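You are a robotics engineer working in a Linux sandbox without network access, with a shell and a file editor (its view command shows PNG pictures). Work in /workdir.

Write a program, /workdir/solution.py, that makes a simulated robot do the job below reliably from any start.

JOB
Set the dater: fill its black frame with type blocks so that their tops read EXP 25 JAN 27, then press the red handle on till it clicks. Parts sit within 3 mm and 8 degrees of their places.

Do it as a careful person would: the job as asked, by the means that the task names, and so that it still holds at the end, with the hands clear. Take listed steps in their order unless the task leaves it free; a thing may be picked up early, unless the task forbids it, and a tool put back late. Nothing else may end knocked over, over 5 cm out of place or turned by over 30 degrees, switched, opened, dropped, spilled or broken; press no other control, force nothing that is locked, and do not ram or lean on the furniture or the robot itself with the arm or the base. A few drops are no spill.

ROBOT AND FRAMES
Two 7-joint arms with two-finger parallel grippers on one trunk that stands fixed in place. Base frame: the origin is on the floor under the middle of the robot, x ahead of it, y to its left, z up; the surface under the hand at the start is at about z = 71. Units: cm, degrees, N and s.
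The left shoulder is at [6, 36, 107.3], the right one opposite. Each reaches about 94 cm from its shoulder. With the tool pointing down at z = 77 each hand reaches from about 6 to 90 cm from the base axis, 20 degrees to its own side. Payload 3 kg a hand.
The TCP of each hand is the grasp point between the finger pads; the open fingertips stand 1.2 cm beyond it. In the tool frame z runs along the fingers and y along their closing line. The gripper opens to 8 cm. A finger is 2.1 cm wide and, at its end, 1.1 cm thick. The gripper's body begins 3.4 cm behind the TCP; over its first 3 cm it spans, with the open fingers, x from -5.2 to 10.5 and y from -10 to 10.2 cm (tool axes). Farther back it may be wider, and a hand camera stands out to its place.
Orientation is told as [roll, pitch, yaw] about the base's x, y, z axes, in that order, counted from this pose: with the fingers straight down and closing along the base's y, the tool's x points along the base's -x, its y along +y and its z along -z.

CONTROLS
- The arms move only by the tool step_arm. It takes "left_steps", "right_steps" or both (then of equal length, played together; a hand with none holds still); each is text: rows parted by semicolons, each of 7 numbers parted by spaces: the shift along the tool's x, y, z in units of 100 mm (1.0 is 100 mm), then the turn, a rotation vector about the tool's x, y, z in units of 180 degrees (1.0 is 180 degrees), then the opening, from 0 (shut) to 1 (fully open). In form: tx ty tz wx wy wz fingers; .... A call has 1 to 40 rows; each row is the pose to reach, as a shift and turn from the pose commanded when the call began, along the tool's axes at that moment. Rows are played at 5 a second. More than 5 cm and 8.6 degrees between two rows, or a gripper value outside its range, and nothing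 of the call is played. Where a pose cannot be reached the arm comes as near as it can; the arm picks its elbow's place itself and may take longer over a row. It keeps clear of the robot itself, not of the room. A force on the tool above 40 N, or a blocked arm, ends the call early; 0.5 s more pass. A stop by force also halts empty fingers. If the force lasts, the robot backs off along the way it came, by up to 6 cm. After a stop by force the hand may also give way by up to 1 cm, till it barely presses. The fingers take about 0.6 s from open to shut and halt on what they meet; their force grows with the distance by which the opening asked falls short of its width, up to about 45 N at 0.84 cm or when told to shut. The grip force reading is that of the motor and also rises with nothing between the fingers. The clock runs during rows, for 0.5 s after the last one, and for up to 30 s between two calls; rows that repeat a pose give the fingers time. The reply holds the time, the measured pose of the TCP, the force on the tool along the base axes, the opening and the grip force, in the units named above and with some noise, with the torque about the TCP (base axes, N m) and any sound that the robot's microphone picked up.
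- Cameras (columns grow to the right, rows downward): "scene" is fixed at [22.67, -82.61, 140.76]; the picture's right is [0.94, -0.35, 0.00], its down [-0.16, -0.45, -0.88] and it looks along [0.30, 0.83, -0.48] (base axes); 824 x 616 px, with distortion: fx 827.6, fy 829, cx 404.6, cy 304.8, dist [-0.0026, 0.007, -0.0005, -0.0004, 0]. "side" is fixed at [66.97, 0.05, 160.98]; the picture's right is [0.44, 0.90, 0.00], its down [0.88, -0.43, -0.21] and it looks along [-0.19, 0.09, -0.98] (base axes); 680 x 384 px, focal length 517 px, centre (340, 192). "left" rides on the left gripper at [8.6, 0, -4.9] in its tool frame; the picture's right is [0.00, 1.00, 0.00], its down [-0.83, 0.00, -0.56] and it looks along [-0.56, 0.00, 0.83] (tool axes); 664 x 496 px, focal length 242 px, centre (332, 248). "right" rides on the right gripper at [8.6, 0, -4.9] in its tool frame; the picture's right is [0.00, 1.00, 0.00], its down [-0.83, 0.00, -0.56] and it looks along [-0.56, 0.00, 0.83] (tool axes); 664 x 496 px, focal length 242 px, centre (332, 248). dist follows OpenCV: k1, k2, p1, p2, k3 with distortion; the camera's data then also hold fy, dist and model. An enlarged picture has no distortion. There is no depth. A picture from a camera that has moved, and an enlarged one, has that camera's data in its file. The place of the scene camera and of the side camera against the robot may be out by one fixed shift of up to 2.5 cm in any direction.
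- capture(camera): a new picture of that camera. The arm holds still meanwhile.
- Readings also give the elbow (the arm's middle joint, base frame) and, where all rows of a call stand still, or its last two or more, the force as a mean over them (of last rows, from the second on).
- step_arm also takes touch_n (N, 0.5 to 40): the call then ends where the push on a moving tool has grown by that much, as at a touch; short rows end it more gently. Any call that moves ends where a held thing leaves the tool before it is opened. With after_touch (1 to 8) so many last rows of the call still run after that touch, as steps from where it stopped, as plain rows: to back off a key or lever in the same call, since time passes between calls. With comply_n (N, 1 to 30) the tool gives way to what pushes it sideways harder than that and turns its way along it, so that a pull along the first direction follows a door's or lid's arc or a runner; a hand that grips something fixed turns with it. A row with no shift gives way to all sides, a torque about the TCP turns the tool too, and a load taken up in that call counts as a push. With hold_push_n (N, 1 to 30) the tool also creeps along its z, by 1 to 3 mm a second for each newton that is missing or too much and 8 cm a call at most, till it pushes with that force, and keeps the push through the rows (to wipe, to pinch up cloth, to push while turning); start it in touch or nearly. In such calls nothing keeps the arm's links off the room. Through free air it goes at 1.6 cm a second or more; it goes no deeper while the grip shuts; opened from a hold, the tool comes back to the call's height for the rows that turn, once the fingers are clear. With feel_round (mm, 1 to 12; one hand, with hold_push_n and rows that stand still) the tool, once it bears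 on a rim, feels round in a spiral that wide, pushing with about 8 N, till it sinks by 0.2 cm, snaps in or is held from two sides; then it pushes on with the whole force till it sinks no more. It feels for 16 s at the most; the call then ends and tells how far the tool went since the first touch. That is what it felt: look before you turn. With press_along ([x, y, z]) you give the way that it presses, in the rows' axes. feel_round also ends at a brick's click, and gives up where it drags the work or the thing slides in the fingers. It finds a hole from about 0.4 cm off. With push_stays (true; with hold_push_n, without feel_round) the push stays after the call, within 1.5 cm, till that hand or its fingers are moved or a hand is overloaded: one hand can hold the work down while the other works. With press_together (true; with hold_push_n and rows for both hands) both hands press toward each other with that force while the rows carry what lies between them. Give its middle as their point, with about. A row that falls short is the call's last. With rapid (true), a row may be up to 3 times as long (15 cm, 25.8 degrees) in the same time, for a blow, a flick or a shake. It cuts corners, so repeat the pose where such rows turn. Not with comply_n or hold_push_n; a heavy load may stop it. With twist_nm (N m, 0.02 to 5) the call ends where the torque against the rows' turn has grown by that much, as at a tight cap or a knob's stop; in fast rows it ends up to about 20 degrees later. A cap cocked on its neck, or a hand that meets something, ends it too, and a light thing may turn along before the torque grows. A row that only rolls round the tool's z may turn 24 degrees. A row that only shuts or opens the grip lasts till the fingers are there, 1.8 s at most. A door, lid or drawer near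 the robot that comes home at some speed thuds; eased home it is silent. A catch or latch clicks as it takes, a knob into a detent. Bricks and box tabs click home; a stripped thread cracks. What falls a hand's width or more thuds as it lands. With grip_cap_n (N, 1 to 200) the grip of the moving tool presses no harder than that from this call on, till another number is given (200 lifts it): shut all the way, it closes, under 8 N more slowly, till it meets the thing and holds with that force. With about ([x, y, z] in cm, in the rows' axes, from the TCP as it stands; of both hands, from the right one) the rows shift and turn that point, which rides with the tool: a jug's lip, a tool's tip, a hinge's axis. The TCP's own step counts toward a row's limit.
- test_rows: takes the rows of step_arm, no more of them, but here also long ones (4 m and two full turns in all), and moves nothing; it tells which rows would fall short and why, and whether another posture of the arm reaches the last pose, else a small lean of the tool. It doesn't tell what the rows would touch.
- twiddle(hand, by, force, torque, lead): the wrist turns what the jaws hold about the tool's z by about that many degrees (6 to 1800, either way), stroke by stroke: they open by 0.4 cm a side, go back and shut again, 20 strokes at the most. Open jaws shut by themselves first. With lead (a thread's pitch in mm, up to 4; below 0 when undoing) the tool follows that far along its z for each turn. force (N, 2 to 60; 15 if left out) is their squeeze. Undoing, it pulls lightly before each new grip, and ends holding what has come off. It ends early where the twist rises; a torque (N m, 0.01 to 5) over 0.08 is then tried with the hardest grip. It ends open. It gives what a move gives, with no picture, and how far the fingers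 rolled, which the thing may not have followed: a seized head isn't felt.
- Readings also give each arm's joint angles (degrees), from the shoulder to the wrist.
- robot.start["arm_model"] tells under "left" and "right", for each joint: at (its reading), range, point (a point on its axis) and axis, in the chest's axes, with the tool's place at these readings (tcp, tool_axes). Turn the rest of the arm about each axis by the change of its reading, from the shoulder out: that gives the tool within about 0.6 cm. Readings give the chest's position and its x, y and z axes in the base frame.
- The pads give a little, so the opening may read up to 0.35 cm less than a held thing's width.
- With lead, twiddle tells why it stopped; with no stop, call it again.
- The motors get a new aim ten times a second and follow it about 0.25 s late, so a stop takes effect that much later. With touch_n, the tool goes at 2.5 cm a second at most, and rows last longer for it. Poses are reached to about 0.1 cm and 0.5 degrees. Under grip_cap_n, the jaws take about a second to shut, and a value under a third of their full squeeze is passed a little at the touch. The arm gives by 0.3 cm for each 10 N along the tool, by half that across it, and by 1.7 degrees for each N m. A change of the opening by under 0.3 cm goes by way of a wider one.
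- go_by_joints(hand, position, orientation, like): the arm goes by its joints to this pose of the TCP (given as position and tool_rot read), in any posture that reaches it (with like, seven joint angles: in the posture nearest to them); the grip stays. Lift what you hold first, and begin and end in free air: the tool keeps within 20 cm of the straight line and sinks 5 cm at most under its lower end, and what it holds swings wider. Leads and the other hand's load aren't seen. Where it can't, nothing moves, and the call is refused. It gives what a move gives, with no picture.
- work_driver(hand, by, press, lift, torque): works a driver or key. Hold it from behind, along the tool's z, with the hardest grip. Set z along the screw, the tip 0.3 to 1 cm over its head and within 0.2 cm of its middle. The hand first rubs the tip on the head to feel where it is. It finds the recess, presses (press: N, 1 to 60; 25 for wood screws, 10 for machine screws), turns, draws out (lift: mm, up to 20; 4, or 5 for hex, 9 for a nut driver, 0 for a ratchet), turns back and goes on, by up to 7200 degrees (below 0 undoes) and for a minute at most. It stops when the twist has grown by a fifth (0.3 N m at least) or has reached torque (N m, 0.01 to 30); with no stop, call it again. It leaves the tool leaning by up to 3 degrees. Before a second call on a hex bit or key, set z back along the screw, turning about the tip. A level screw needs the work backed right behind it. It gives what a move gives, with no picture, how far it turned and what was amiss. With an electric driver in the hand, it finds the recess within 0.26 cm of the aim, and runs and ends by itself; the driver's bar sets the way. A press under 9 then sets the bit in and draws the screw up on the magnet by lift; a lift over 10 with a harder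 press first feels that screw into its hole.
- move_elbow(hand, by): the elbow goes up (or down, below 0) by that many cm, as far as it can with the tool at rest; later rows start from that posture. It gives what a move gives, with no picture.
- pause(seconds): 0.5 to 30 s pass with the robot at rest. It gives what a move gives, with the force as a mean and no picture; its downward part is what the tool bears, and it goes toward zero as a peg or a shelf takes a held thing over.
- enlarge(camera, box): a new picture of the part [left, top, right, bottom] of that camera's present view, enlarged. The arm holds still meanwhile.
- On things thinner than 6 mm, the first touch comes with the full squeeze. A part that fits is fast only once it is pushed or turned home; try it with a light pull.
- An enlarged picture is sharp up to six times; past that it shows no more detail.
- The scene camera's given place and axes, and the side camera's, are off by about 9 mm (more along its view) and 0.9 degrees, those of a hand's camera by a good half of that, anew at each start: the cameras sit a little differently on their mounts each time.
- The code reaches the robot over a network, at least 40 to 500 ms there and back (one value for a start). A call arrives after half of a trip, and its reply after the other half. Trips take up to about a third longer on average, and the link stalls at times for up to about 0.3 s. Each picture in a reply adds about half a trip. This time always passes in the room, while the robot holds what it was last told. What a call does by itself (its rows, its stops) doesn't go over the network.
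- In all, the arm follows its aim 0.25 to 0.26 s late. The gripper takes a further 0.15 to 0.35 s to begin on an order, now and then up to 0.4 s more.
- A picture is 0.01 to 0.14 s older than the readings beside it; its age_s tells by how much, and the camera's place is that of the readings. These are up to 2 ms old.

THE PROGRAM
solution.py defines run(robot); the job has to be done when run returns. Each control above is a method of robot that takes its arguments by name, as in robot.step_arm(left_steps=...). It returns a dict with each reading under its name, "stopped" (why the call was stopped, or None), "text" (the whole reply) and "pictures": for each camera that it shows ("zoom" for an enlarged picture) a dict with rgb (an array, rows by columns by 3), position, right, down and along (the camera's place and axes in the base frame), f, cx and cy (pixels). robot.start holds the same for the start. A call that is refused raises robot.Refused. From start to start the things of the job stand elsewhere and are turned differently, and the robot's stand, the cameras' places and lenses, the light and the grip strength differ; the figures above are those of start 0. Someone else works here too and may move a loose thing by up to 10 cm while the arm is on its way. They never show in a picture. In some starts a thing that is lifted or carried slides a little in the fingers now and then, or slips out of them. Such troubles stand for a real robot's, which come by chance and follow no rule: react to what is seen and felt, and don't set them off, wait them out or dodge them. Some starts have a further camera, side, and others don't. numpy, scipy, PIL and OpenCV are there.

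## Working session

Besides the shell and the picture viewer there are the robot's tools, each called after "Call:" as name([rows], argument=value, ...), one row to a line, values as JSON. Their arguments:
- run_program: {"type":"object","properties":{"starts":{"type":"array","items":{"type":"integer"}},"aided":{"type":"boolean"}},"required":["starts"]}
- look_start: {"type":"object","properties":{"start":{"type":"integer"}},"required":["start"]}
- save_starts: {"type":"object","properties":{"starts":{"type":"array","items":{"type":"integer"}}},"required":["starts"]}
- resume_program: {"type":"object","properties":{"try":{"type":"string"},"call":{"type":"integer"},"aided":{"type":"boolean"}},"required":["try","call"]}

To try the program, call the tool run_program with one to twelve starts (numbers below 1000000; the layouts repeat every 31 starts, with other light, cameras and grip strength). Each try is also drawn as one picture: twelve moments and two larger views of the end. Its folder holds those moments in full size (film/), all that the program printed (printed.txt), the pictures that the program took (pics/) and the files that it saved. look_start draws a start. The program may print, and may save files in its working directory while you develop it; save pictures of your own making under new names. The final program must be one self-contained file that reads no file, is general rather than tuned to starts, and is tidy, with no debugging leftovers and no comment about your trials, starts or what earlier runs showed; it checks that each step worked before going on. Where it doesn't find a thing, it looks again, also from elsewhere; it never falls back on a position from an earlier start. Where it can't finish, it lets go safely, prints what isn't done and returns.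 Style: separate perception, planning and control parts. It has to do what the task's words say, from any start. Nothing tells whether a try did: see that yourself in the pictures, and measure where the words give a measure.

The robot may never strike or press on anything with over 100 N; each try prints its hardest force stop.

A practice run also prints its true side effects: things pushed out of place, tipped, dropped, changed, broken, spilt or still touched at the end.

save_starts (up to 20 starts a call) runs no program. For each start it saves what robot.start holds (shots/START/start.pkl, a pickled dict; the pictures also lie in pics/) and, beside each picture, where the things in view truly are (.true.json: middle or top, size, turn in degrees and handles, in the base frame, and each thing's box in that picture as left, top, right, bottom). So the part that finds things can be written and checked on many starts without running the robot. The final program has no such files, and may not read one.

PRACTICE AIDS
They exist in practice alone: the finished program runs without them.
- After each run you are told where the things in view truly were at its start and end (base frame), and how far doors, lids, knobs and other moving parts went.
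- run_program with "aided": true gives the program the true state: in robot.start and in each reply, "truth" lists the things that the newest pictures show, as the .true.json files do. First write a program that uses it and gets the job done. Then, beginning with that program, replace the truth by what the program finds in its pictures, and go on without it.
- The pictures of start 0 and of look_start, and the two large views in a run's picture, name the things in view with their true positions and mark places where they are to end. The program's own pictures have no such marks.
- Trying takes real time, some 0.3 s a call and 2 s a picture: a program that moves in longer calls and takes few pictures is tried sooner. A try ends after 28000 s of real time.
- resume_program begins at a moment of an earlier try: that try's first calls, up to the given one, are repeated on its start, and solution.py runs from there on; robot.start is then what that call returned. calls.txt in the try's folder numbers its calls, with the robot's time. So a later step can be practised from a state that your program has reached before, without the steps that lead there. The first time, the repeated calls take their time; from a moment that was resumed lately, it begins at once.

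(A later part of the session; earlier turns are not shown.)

```bash
cd /workdir && ls && wc -l src/* && cat dev/build.py && cat src/a_geo.py src/b_things.py
```

```text
dev
pics
runs
shots
solution.py
src
start0
  126 src/a_geo.py
   94 src/b_things.py
  310 src/c_labels.py
  255 src/d_shapes.py
  160 src/e_scene.py
  494 src/f_plan.py
  198 src/g_control.py
   43 src/glyphs.txt
  209 src/h_lookout.py
  223 src/i_job.py
 2112 total
import glob,sys
def text():
    s=''.join(open(f).read() for f in sorted(glob.glob('/workdir/src/[a-z]_*.py')))
    return s.replace('#GLYPHS#\n',open('/workdir/src/glyphs.txt').read())
def module():
    import types; open('/workdir/dev/sol.py','w').write(text()); sys.path.insert(0,'/workdir/dev'); import sol; return sol
if __name__=='__main__':
    s=text()
    if len(sys.argv)>1: s+=''.join(open(f).read() for f in sys.argv[1:])
    open('/workdir/solution.py','w').write(s); compile(s,'solution.py','exec'); print(len(s.split('\n')),'lines')
"""Set the dater: fill its frame with EXP 25 JAN 27, then press the handle on.

Units are cm, degrees and N. A pose is a 4 x 4 matrix in the base frame.
"""
from contextlib import suppress
from dataclasses import dataclass
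from functools import lru_cache
from itertools import combinations, product

import cv2
import numpy as np
from scipy import ndimage
from scipy.optimize import least_squares
from scipy.spatial.transform import Rotation

# ======================================================================================
# Geometry
# ======================================================================================

UP = np.array([0.0, 0.0, 1.0])
TOOL_DOWN = np.diag([-1.0, 1.0, -1.0])


def turn(vector):
    """The rotation matrix of a rotation vector."""
    return Rotation.from_rotvec(vector, degrees=True).as_matrix()


def turn_vector(rot):
    return Rotation.from_matrix(rot).as_rotvec(degrees=True)


def make_pose(rot=np.eye(3), position=(0, 0, 0)):
    pose = np.eye(4)
    pose[:3, :3], pose[:3, 3] = rot, position
    return pose


def level_pose(position, yaw):
    return make_pose(turn(UP * yaw), position)


def small_pose(six):
    """The pose of a shift and a rotation vector."""
    return make_pose(turn(six[3:]), six[:3])


def shifted(pose, shift):
    return make_pose(pose[:3, :3], pose[:3, 3] + shift)


def place_points(pose, points):
    return np.asarray(points, float) @ pose[:3, :3].T + pose[:3, 3]


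def place_in_each(poses, points):
    return points @ poses[:, :3, :3].transpose(0, 2, 1) + poses[:, None, :3, 3]


def lattice(*axes):
    return np.array(list(product(*axes)), float)


def unit(vector):
    return vector / np.maximum(np.linalg.norm(vector, axis=-1, keepdims=True), 1e-9)


def wrap(angle):
    return (angle + 180.0) % 360.0 - 180.0


def heading(vector):
    return np.degrees(np.arctan2(vector[..., 1], vector[..., 0]))


def direction(yaw):
    return turn(UP * yaw)[:, 0]


def tilt_of(pose):
    return np.degrees(np.arccos(np.clip(pose[..., 2, 2], -1, 1)))


def distance(a, b):
    return np.linalg.norm(a[:3, 3] - b[:3, 3])


def angle_between(a, b):
    return np.linalg.norm(turn_vector(a[:3, :3].T @ b[:3, :3]))


def is_near(a, b, shift, angle):
    return distance(a, b) < shift and angle_between(a, b) < angle


def between(a, b, share):
    step = np.linalg.inv(a) @ b
    return a @ make_pose(turn(share * turn_vector(step[:3, :3])), share * step[:3, 3])


def same_way_round(pose, like):
    """The pose, turned end for end if that makes it more like the other one."""
    return pose if pose[:3, 0] @ like[:3, 0] >= 0 else pose @ level_pose((0, 0, 0), 180)


def yaw_and_lean(rot):
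    """Splits a rotation into a turn about the vertical and a lean after it."""
    lean = unit(np.cross(UP, rot[:, 2])) * tilt_of(rot)
    return heading((turn(-lean) @ rot)[:, 0]), lean


def tool_pose(position, yaw, lean=(0, 0, 0)):
    return make_pose(turn(lean) @ turn(UP * yaw) @ TOOL_DOWN, position)


def crossing(start_a, through_a, start_b, through_b):
    """The point nearest to two lines, and how far apart they pass."""
    a, b = through_a - start_a, through_b - start_b
    s, t = np.linalg.lstsq(np.c_[a, -b], start_b - start_a, rcond=None)[0]
    a, b = start_a + s * a, start_b + t * b
    return (a + b) / 2, np.linalg.norm(a - b)


def box_corners(low, high):
    return lattice(*zip(low, high))


# ======================================================================================
# The parts. A pose is that of the middle of the top face: x along the text, z up.
# ======================================================================================

TABLE_GUESS = 71.0
BLOCK_DEPTH, BLOCK_HEIGHT, BLOCK_BODY = 2.2, 3.0, 2.2
BAR_Y, BAR_THICKNESS = -0.75, 0.186

FRAME_SIZE = (14.44, 3.41, 0.9)
FRAME_TOP = 2.47  # over the table
REST_SIZE = (17.3, 5.9, 1.6)
DIVIDERS = np.array([-3.6, -1.8, 0.0, 3.2, 5.0])
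POCKETS = (("EXP", -5.2), ("2", -2.7), ("5", -0.9), ("JAN", 1.6), ("2", 4.1), ("7", 5.9))
SEATED_BLOCK = 1.12  # the top of a seated block over the frame's top

HANDLE_SIZE = (14.47, 3.33, 1.6)
KNOB_RADIUS, KNOB_HEIGHT = 1.45, 4.0
SEATED_HANDLE = 1.63  # the red top of the seated handle over the frame's top

# The outlines of the type on the blocks' tops, in tenths of a millimetre.
#GLYPHS#


def block_width(text):
    return 2.8 if len(text) > 1 else 1.4


def bar_length(width):
    return 2.02 if width > 2 else 1.02


HANDLE = "handle"


def name_for(pocket):
    """The name of the part for a pocket; with no pocket, the handle."""
    return HANDLE if pocket is None else POCKETS[pocket][0]


@dataclass(eq=False)
class Part:
    """A type block, named by its text, or the handle, where it is believed to be."""

    name: str
    pose: np.ndarray
    resolution: float = 0.0  # of the picture that the pose comes from

    def solids(self):
        """The corners of the boxes that it is made of, in its own axes."""
        if self.name == HANDLE:
            radius = KNOB_RADIUS
            return [slab(HANDLE_SIZE),
                    box_corners((-radius, -radius, 0), (radius, radius, KNOB_HEIGHT))]
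        width = block_width(self.name)
        return [slab((width, BLOCK_DEPTH, BLOCK_BODY)),
                slab((width - 0.4, BLOCK_DEPTH - 0.6, BLOCK_HEIGHT))]

    def corners(self):
        return np.vstack(self.solids())


STANDING = np.eye(3)
LYING = [turn(90 * direction(yaw)) for yaw in range(0, 360, 90)]
TOPPLING = [turn(120 * direction(yaw)) for yaw in range(0, 360, 90)]  # falls on its side
UPTURNED = turn((180, 0, 0))


def nearest_way_up(pose):
    """The rotation that lays a part on the face that is lowest in this pose."""
    return max([STANDING, *LYING, UPTURNED], key=lambda rot: rot[2] @ pose[2, :3])


def quarter_turns(pose):
    """How many quarter turns it takes to stand a part up."""
    return round(tilt_of(pose) / 90)


def set_down(part, pose, way_up, table):
    """The pose, changed as little as will have the part touch the table that way up."""
    up = pose[:3, :3] @ way_up[2]
    rot = turn(unit(np.cross(up, UP)) * np.degrees(np.arccos(min(up[2], 1.0))))
    pose = make_pose(rot @ pose[:3, :3], pose[:3, 3])
    return shifted(pose, UP * (table - place_points(pose, part.corners())[:, 2].min()))


def laid_flat(part, pose, table):
    return set_down(part, pose, nearest_way_up(pose), table)


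def slab(size):
    """The corners of a box that hangs from the middle of its top face."""
    return box_corners((-size[0] / 2, -size[1] / 2, -size[2]), (size[0] / 2, size[1] / 2, 0))
```

```bash
cd /workdir && cat src/i_job.py
```

```text
# ======================================================================================
# The job
# ======================================================================================

FILLING_ORDER = (1, 2, 4, 5, 0, 3)
TRIES = 14
HOVER = 3.4  # over its seat, where a part is lined up
ENTERED = 0.75  # over its seat, from where a block slides home by itself


class Job:
    def __init__(self, robot):
        self.scene = Scene()
        self.arms = [Arm(robot, "left"), Arm(robot, "right")]
        self.lookout = Lookout(self.scene, self.arms)
        self.fitter, self.helper = self.arms
        self.shunned = []  # tool poses that did not work
        self.clicked = False

    @property
    def arm(self):
        return self.lookout.arm

    def do(self):
        self.lookout.first_survey()
        self.fitter, self.helper = sorted(
            self.arms, key=lambda arm: np.linalg.norm(arm.reach.shoulder - self.scene.frame[:3, 3]))
        for _ in range(3):
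            for pocket in FILLING_ORDER:
                self.bring(pocket)
            if self.lookout.read_row():
                self.bring(None)
                return
        raise Unfinished("the blocks do not stay in their places")

    def is_home(self, pocket):
        return self.scene.seated(pocket) is not None and (pocket is not None or self.clicked)

    def bring(self, pocket):
        """Gets the right part into a seat, trying anew after every setback."""
        name, last_place, trouble = name_for(pocket), None, "it does not stay in its place"
        self.shunned = []
        for _ in range(TRIES):
            if self.is_home(pocket):
                return
            part = self.scene.loose(pocket)
            try:
                if part is None:
                    self.lookout.search(name, last_place)
                else:
                    last_place = part.pose[:3, 3]
                    self.move(part, pocket)
            except Dropped as setback:
                last_place, trouble = self.arm.pose[:3, 3], setback
                self.lookout.search(name, last_place)
            except Setback as setback:
                last_place, trouble = self.arm.pose[:3, 3], setback
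                self.free_hand()
                self.arm.unwind(self.scene.table + HIGH_FLOOR)
                self.lookout.map_table()
        if not self.is_home(pocket):
            raise Unfinished(f"{describe(name)} could not be fitted: {trouble}")

    def planner(self, part, pocket):
        return Planner(self.scene, part, self.scene.seat(pocket), self.fitter.reach,
                       self.helper.reach, self.shunned)

    def plan(self, part, pocket):
        """The best transfer for this part; the table is looked over before it is relied on."""
        found = self.planner(part, pocket).transfers()
        if not (found and found[0].final):
            self.lookout.map_table()
            found = self.planner(part, pocket).transfers()
        if not found:
            raise Unfinished(f"there is no way to get hold of {describe(part.name)}")
        return found[0]

    def move(self, part, pocket):
        """One step that brings the part into its seat or nearer to that."""
        if not self.lookout.inspect(part) or self.is_home(pocket):
            return
        transfer = self.plan(part, pocket)
        arm = self.fitter if transfer.reach is self.fitter.reach else self.helper
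        self.lookout.take(arm, part.pose[:3, 3])
        if not self.reach_for(part, transfer):
            return
        if transfer.width == 0:
            self.drag(part, transfer.goal)
        else:
            self.pick(part, transfer)
            if transfer.final:
                self.fit(transfer.goal, pocket)
            else:
                self.put_down(transfer.goal, transfer.hold)
        arm.rise(self.scene.floor())
        self.lookout.confirm(part)
        self.lookout.take(self.fitter, part.pose[:3, 3])

    def reach_for(self, part, transfer):
        """Brings the fingers to the part, unless it is no longer where it was planned for."""
        arm, scene, planned = self.arm, self.scene, part.pose
        self.shunned.append(planned @ transfer.grasp)
        arm.travel(planned @ transfer.grasp, scene.floor(), transfer.opening)
        if not (self.lookout.confirm(part) and is_near(part.pose, planned, 0.6, 8)):
            self.shunned.pop()
            return False
        tool = part.pose @ transfer.grasp
        arm.travel(approach(tool, arm.points(), scene.floor()), scene.floor())
        if not arm.lower(tool, 0.25):
            raise Setback("the fingers met something on their way down")
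        return True

    def pick(self, part, transfer):
        self.arm.grip(part, transfer.holds(part))
        self.shunned.pop()
        self.scene.forget(part)

    def drag(self, part, goal):
        self.arm.drag((goal - part.pose)[:3, 3] * (1, 1, 0))
        part.pose, part.resolution = goal, 0.0

    def carry(self, tool):
        self.arm.travel(tool, self.scene.floor(self.arm.hold.part))

    def let_go(self):
        self.scene.parts.append(self.arm.release())

    def fit(self, seat, pocket):
        """Sets the held part into its seat and lets go of it."""
        arm, scene = self.arm, self.scene
        offset = np.linalg.inv(scene.frame) @ seat
        for attempt in range(3):
            if attempt == 1 and not self.lookout.measure_frame(scene.frame):
                self.lookout.find_frame([])
            seat = scene.frame @ offset
            hover = shifted(seat @ np.linalg.inv(arm.hold.pose), UP * HOVER)
            self.carry(hover)
            arm.lower(hover, 0.25)
            self.lookout.check_hold()
            tool = seat @ np.linalg.inv(arm.hold.pose)
            goal = raised(shifted(tool, -0.4 * UP), gripper_points(arm.gap), scene.frame[2, 3] + 0.1)
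            short = goal[2, 3] - tool[2, 3]
            if short > ENTERED:
                raise Setback("the part sits too deep in the fingers")
            arm.glide(shifted(tool, UP * HOVER))
            arm.lower(goal, (0.2 if pocket is None else ENTERED) - short)
            if self.press_handle(seat) if pocket is None else self.sink_block(seat):
                self.let_go()
                return
        raise Setback("it does not go in")

    def height_over(self, seat):
        return self.arm.held_pose()[2, 3] - seat[2, 3]

    def sink_block(self, seat):
        """Presses on the block, then feels for the pocket, if need be; tells whether it is in."""
        for way in ({}, {"feel_round": 3}):
            if self.height_over(seat) > ENTERED:
                self.arm.press(7, **way)
        self.lookout.check_hold()
        return is_near(self.arm.held_pose(), seat, ENTERED + 0.1, 8)

    def press_handle(self, seat):
        """Presses the handle till it clicks; tells whether it is on."""
        arm = self.arm
        if not arm.clicked and self.height_over(seat) > 0.3:
            arm.press(8, feel_round=3)
        if not arm.clicked and self.height_over(seat) < 0.7:
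            arm.press(22)
        self.clicked = arm.clicked or abs(self.height_over(seat)) < 0.2
        return self.clicked

    def put_down(self, rest, hold):
        """Sets the held part down on the table, as planned for this hold, and lets go of it."""
        arm, part, table = self.arm, self.arm.hold.part, self.scene.table
        self.shunned.append(rest @ hold)
        self.carry(rest @ hold)
        self.lookout.check_hold()
        rest = set_down(part, rest @ hold @ arm.hold.pose, rest[:3, :3], table)
        tool = rest @ np.linalg.inv(arm.hold.pose)
        self.carry(tool)
        if not arm.lower(shifted(tool, -0.6 * UP), 1.1):
            self.scene.note_clutter(arm.pose[:3, 3])
            raise Setback("the place on the table is not free")
        self.shunned.pop()
        self.let_go()
        part.pose = laid_flat(part, part.pose, table)

    def free_hand(self):
        """Puts down what the hand holds, on a free place if it can, and lifts it clear."""
        arm = self.arm
        for last_try in (False, False, True):
            if arm.hold is None:
                break
            arm.hold.part.pose, hold = arm.held_pose(), np.linalg.inv(arm.hold.pose)
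            rest = self.planner(arm.hold.part, None).place_aside(arm.reach, hold, arm.gap + 1.0)
            with suppress(Setback, Dropped):
                if rest is None or last_try:
                    arm.lower(shifted(arm.aim, UP * (self.scene.table - arm.aim[2, 3])), 0, False)
                    self.let_go()
                else:
                    self.put_down(rest, hold)
        arm.rise(self.scene.floor())

    def withdraw(self):
        self.free_hand()
        self.arm.rise(self.scene.table + HIGH_FLOOR)

    def left_undone(self):
        empty = [text for pocket, (text, _) in enumerate(POCKETS)
                 if self.scene.frame is None or not self.scene.seated(pocket)]
        return [f"setting the {text} block" for text in empty] + ["pressing the handle on"]


def run(robot):
    job = Job(robot)
    try:
        job.do()
        print("The dater reads EXP 25 JAN 27 and its handle is on.")
    except (Unfinished, Setback, robot.Refused) as reason:
        print(f"Stopped because {reason}. Not done: {', '.join(job.left_undone())}.")
    job.withdraw()
```

```bash
cd /workdir && cat src/h_lookout.py src/g_control.py
```

```text
# ======================================================================================
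# Looking about
# ======================================================================================

# Camera places (x, y) and yaws from which the table in front of the robot is taken in.
STATIONS = ((38, 0, 0), (60, 16, 0), (58, -4, -25))
MORE_STATIONS = ((62, 30, -80), (52, -22, 50), (74, 6, -150), (40, 22, 0), (44, -22, -20))
STATION_HEIGHT, HIGH_FLOOR = 32.0, 20.0  # over the table
TILES = lattice((0.328, 0.672), (0.193, 0.455))

# Yaws against the arm, leans of the tool and distances for calibrating a camera.
CALIBRATION_POSES = ((80, (15, 0, 0), 17), (0, (0, -20, 0), 22),
                     (-90, (-15, 10, 0), 17), (-170, (0, -10, 0), 20))
CALIBRATED = 0.08


class Lookout:
    """Takes the cameras to where they see things, and keeps the scene up to date."""

    def __init__(self, scene, arms):
        self.scene, self.arms = scene, arms
        self.arm = arms[0]  # the one at work; the other one is parked

    def take(self, arm, target):
        """Makes this the arm at work, high above the target, with its camera calibrated."""
        if arm is not self.arm:
            self.arm.travel(self.arm.parking, self.scene.table + HIGH_FLOOR)
            self.arm = arm
            place = (arm.parking[:3, 3] + 2 * target) / 3
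            arm.travel(tool_pose(place, 0), self.scene.table + HIGH_FLOOR)
        if np.isinf(arm.mount.doubt):
            self.calibrate([])

    def stations(self, stations):
        """Takes the camera to one station after the other, as far as they are in reach."""
        for x, y, yaw in stations:
            place = (x, y * self.arm.sign, self.scene.table + STATION_HEIGHT)
            rot = tool_pose(place, yaw * self.arm.sign)[:3, :3]
            with suppress(Setback):
                self.arm.travel(camera_at(place, rot), self.scene.table + HIGH_FLOOR)
                yield

    def read_tiles(self):
        """The labels in the whole view, picture by picture."""
        return [read_labels(self.arm.enlarged(tile * self.arm.lens.size, 0.385)) for tile in TILES]

    def first_survey(self):
        """Calibrates the camera and finds the table, the frame and the parts."""
        scene, (arm, other) = self.scene, self.arms
        other.travel(other.parking, scene.table + HIGH_FLOOR)
        views, pictures = [], []
        for stations in (STATIONS, MORE_STATIONS):
            for _ in self.stations(stations):
                views.append(arm.picture())
                pictures += self.read_tiles()
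            if len({each.text for sightings in pictures for each in sightings}) > 3:
                break
        for sightings in pictures:
            scene.note_blocks(sightings)
        scene.parts = self.calibrate([each for sightings in pictures for each in sightings])
        self.find_frame(views)
        for sightings in pictures:
            scene.note_blocks(sightings)
        for view in views[::-1]:
            if scene.note_handle(view, WORK_MIDDLE, WORK_REACH - 10):
                break
        scene.note_bare_table(views)

    def calibrate(self, sightings):
        """Looks at groups of blocks from all sides till the camera's place is known."""
        arm, scene = self.arm, self.scene
        places = np.reshape([part.pose[:3, 3] for part in scene.parts if part.name != HANDLE],
                            (-1, 3))
        close = np.linalg.norm(places[:, None] - places, axis=-1) < 8
        away = np.linalg.norm((places - arm.reach.shoulder)[:, :2], axis=1)
        merits = close.sum(axis=1) - 0.15 * np.abs(away - 58)
        for _ in range(min(len(places), 3)):
            group = close[merits.argmax()]
            merits[group] -= 2
            target = places[group].mean(axis=0)
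            for tool in calibration_views(arm, target):
                with suppress(Setback):
                    arm.travel(tool, scene.floor() + 2)
                    sightings = sightings + read_labels(arm.close_up(target, 19))
            blocks = calibrate(arm.mount, sightings)
            if arm.mount.doubt < CALIBRATED:
                return blocks
        if arm.mount.doubt > 3 * CALIBRATED:
            raise Unfinished("too few type blocks were seen to calibrate the camera")
        return blocks

    def map_table(self):
        """Sees anew where the table is bare and where the handle stands."""
        views = [self.arm.picture() for _ in self.stations(STATIONS)]
        for handle in self.scene.named(HANDLE):
            any(self.scene.note_handle(view, handle.pose[:3, 3], 12) for view in views[::-1])
        self.scene.note_bare_table(views)

    def find_frame(self, views):
        """Spots the frame in these or in further pictures, and measures it from above."""
        for stations in ((), STATIONS, MORE_STATIONS):
            views = views + [self.arm.picture() for _ in self.stations(stations)]
            spots = [spot_frame(view, WORK_MIDDLE, WORK_REACH - 10, self.scene.table)
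                     for view in views]
            score, pose = max(spots, key=lambda spot: spot[0], default=(0, None))
            if score > 0.45 and self.measure_frame(pose):
                return
            views = []
        raise Unfinished("the frame was not found")

    def measure_frame(self, guess):
        arm, scene = self.arm, self.scene
        place = guess[:3, 3] + UP * 18.5
        yaws = heading(guess[:3, 0]) + np.array([90, -90, 60, -60, 120, -120])
        tools = [camera_at(place, tool_pose(place, yaw)[:3, :3]) for yaw in yaws]
        for tool in sorted(tools, key=lambda each: arm.reach.cost(each) > 1):
            with suppress(Setback):
                arm.travel(tool, scene.floor())
                pose = measure_frame(arm.close_up(guess[:3, 3], 24), guess[:3, 3], scene.table)
                if pose is not None:
                    scene.note_frame(pose)
                    return True
        return False

    def go_to_see(self, target, floor, **wishes):
        """Takes the camera to where it sees a point; returns the direction it sees it in."""
        for tool in viewpoints(self.arm.reach, target, floor, self.arm.pose, **wishes):
            with suppress(Setback):
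                self.arm.travel(tool, floor)
                break
        return unit(target - self.arm.camera_place())

    def glance(self, part):
        """Tells whether the part is seen, from here, about where it was."""
        place = part.pose[:3, 3]
        if part.name == HANDLE:
            return self.scene.note_handle(self.arm.close_up(place, 24), place, 3)
        view = self.arm.close_up(place, 12)
        return part in self.scene.note_blocks(read_labels(view)) or shows_type(view, part)

    def inspect(self, part):
        """Takes a close look at a part, from up to three sides; forgets it if it is gone."""
        rays, top, turns = [], part.pose[:3, 2], quarter_turns(part.pose)
        for facing in ((UP, UP, UP), (top, top, -top), (-top, -top, -top))[turns]:
            rays.append(self.go_to_see(part.pose[:3, 3], self.scene.floor() + 1, avoid=rays,
                                       slant=50 if turns == 1 else 35, facing=facing,
                                       span=20 if part.name == HANDLE else 15))
            if self.glance(part):
                return True
        self.scene.forget(part)
        return False

    def confirm(self, part):
        return self.glance(part) or self.inspect(part)

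    def search(self, name, last_place):
        """Looks for a part from all sides, first where it last was, then further off."""
        scene, known = self.scene, len(self.scene.named(name))
        for place in scene.search_places(last_place):
            rays, views = [], []
            for _ in range(5):
                rays.append(self.go_to_see(place, scene.table + 11, avoid=rays, slant=45, span=22))
                if name == HANDLE:
                    scene.note_handle(self.arm.picture(), place, 16)
                else:
                    views.append(self.arm.close_up(place, 30))
                    scene.note_blocks(read_labels(views[-1]))
                if len(scene.named(name)) > known:
                    return
            scene.note_hidden(views, name)
            if len(scene.named(name)) > known:
                return
        raise Unfinished(f"{describe(name)} was not found")

    def check_hold(self):
        """Measures how the part sits in the fingers, if the camera can tell."""
        arm, name, expected = self.arm, self.arm.hold.part.name, self.arm.held_pose()
        if name == HANDLE:
            pose, agreed = fit_handle(arm.close_up(expected[:3, 3], 22), expected, HELD_LEEWAY)
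            pose = pose if agreed > HANDLE_AGREES else None
        else:
            pose = held_label_pose(arm.close_up(expected[:3, 3], 6.5), name, expected, arm.pose)
        if pose is not None:
            arm.hold.pose = np.linalg.inv(arm.pose) @ pose

    def read_row(self):
        """Looks at every block in the frame anew; tells whether they read as they should."""
        scene, middle = self.scene, self.scene.frame[:3, 3]
        blocks = [scene.seated(pocket) for pocket in range(len(POCKETS))]
        self.go_to_see(middle, scene.floor() + 1, slant=30, span=18)
        seen = scene.note_blocks(read_labels(self.arm.close_up(middle, 19)))
        for pocket, block in enumerate(blocks):
            if block and not (block in seen and scene.seated(pocket)):
                self.inspect(block)
        return all(scene.seated(pocket) for pocket in range(len(POCKETS)))


def describe(name):
    return "the handle" if name == HANDLE else f"the {name} block"


def calibration_views(arm, target):
    azimuth = heading(target - arm.reach.shoulder)
    for yaw, lean, away in CALIBRATION_POSES:
        rot = tool_pose(target, azimuth + yaw * arm.sign)[:3, :3] @ turn(lean)
        tool = camera_at(target - away * rot @ unit(np.array([-0.4, 0, 0.9])), rot)
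        if arm.reach.cost(tool) < NEVER:
            yield tool

# ======================================================================================
# Control
# ======================================================================================

FULL_OPENING, ROWS_PER_CALL = 8.0, 20
FREE_STEP, CARRY_STEP, FEELING_STEP = 4.0, 1.6, 0.3  # in cm a row
TOUCH, PAD_GIVE = 4.0, 0.1


class Setback(Exception):
    """A step didn't work out, but may on another try."""


class Dropped(Exception):
    """The held part has left the fingers."""


class Unfinished(Exception):
    """The job can't be taken any further."""


@dataclass
class Hold:
    """A part between the fingers, and its pose in the tool's axes."""

    part: Part
    pose: np.ndarray
    width: float


class Arm:
    """One arm with its gripper and its camera."""

    def __init__(self, robot, side):
        self.robot, self.side, self.sign = robot, side, 1 if side == "left" else -1
        start = robot.start
        shoulder = np.array(start["arm_model"][side]["point"][0]) @ np.array(start["chest axes"])
        self.reach = Reach(shoulder + start["chest position"], -45 * self.sign)
        self.parking = tool_pose(self.reach.shoulder + (29, 4 * self.sign, -2), 0)
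        self.mount = Mount()
        self.hold = None
        self.read(start)
        self.aim, self.opening = self.pose, min(self.gap, FULL_OPENING)
        self.lens = View(start["pictures"][side], self.mount)
        self.camera_in_tool = np.linalg.inv(self.pose) @ self.lens.told

    def read(self, reply):
        rot = Rotation.from_euler("xyz", reply[f"{self.side}_tool_rot"], degrees=True).as_matrix()
        self.pose = make_pose(rot @ TOOL_DOWN, reply[f"{self.side}_position"])
        self.gap = reply[f"{self.side}_finger_gap"]
        self.stopped = reply["stopped"] or ""
        self.clicked = any(line.startswith("heard") and ("snap" in line or "click" in line)
                           for line in reply["text"].splitlines())

    def held_pose(self):
        return self.pose @ self.hold.pose

    def points(self):
        """Points of the gripper and of what it holds, in the tool's axes."""
        if self.hold is None:
            return gripper_points(self.opening)
        load = place_points(self.hold.pose, self.hold.part.corners())
        return np.vstack([gripper_points(self.gap), load])

    # ---- Moves ----

    def rows(self, poses):
        steps = [np.linalg.inv(self.aim) @ pose for pose in poses]
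        rows = [(*step[:3, 3] / 10, *turn_vector(step[:3, :3]) / 180, self.opening / FULL_OPENING)
                for step in steps]
        return {f"{self.side}_steps": "; ".join(" ".join(f"{value:.5f}" for value in row)
                                                for row in rows)}

    def in_reach(self, poses):
        return "every row is in reach" in self.robot.test_rows(**self.rows(poses))["text"]

    def play(self, poses, tested=True, **options):
        """Goes through the poses; tells whether the tool got to the last one."""
        for first in range(0, len(poses), ROWS_PER_CALL):
            batch = poses[first:first + ROWS_PER_CALL]
            if tested and not self.in_reach(batch):
                raise Setback("a pose is out of reach")
            self.read(self.robot.step_arm(**self.rows(batch + batch[-1:] * 2), **options))
            arrived = not self.stopped and is_near(batch[-1], self.pose, 0.9, 3)
            self.aim = between(batch[-1], self.pose, 0.5) if arrived else self.pose
            if self.hold and ("left the tool" in self.stopped or self.gap < self.hold.width - 0.7):
                self.hold = None
                raise Dropped("the part slipped out of the fingers")
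            if not arrived:
                return False
        return True

    def glide(self, goal):
        """Goes straight to a pose through free air."""
        if not self.play(self.reach.line(self.aim, goal, CARRY_STEP)):
            raise Setback("the hand was stopped on its way")

    def rise(self, floor):
        """Lifts the gripper, and what it holds, above the floor."""
        top = raised(self.aim, self.points(), floor)
        if distance(top, self.aim) > 0.15:
            self.play(self.reach.line(self.aim, top, CARRY_STEP), tested=False)

    def travel(self, goal, floor, opening=None):
        """Goes to the goal, or to right above it, keeping everything above the floor."""
        self.rise(floor)
        self.opening = self.opening if opening is None else opening
        step = CARRY_STEP if self.hold else FREE_STEP
        for _ in range(3):
            if self.play(self.reach.route(self.aim, goal, self.points(), floor, step)):
                return
            if self.stopped:
                break
        raise Setback("the hand was stopped on its way")

    def unwind(self, floor):
        """Goes up and back to the posture that the arm started in."""
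        self.rise(floor)
        with suppress(self.robot.Refused):
            self.read(self.robot.go_by_joints(
                hand=self.side, position=self.robot.start[f"{self.side}_position"],
                orientation=self.robot.start[f"{self.side}_tool_rot"],
                like=self.robot.start[f"{self.side}_joint angles"]))
            self.aim = self.pose

    def lower(self, goal, slack, tested=True):
        """Goes slowly towards a pose till it touches; tells whether it got within the slack.

        A first touch may be a mere graze, so it goes on for as long as that gets it further.
        """
        if lean_of(goal) > STEEP_LEAN:
            self.read(self.robot.move_elbow(hand=self.side, by=20))
        left = self.pose[2, 3] - goal[2, 3]
        for _ in range(4):
            self.play(self.reach.line(self.aim, goal, FEELING_STEP), tested, touch_n=TOUCH)
            before, left = left, self.pose[2, 3] - goal[2, 3]
            if left < slack or left > before - 0.15 or self.clicked:
                break
        return left < slack

    def press(self, force, **options):
        """Pushes straight down with that force."""
        down = [round(float(value), 4) for value in -self.pose[2, :3]]
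        self.play([self.aim] * 3, tested=False, hold_push_n=force, press_along=down, **options)
        self.aim = self.pose

    def drag(self, shift):
        """Moves sideways while it bears lightly on what is under the fingertips."""
        poses = self.reach.line(self.aim, shifted(self.aim, shift), 0.45)
        self.play([self.aim] * 2 + poses, tested=False, hold_push_n=3)
        self.aim = self.pose

    # ---- Fingers ----

    def set_opening(self, opening):
        self.opening = opening
        self.play([self.aim], tested=False)

    def grip(self, part, holds):
        """Shuts the fingers on a part and makes sure that they have it in one of these holds."""
        opening = self.opening
        self.set_opening(0.0)
        hold, width = min(holds, key=lambda each: abs(each[1] - PAD_GIVE - self.gap))
        if abs(width - PAD_GIVE - self.gap) > 0.38:
            self.set_opening(opening)
            raise Setback("the fingers did not close squarely on the part")
        pose = np.linalg.inv(hold)
        pose[[0, 2], 3] = (np.linalg.inv(self.pose) @ part.pose)[[0, 2], 3]
        self.hold = Hold(part, pose, width)

    def release(self):
        """Lets go, and returns the part with the pose that it was left in."""
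        part = self.hold.part
        part.pose, part.resolution, self.hold = self.held_pose(), 0.0, None
        self.set_opening(self.gap + 1.0)
        return part

    # ---- Camera ----

    def camera_place(self):
        return (self.pose @ self.camera_in_tool)[:3, 3]

    def picture(self):
        return View(self.robot.capture(camera=self.side)["pictures"][self.side], self.mount)

    def enlarged(self, middle, share):
        """A picture of that share of the view's width, around a pixel."""
        size = np.clip(share, 1 / 6, 1) * self.lens.size
        corner = np.clip(middle - size / 2, 0, self.lens.size - size)
        box = [int(value) for value in (*corner, *corner + size)]
        return View(self.robot.enlarge(camera=self.side, box=box)["pictures"]["zoom"], self.mount)

    def close_up(self, target, width):
        """A picture about that many cm wide around a point."""
        self.lens.told = self.pose @ self.camera_in_tool
        pixels = width * self.lens.f / np.linalg.norm(target - self.camera_place())
        return self.enlarged(self.lens.project(target), pixels / self.lens.size[0])
```

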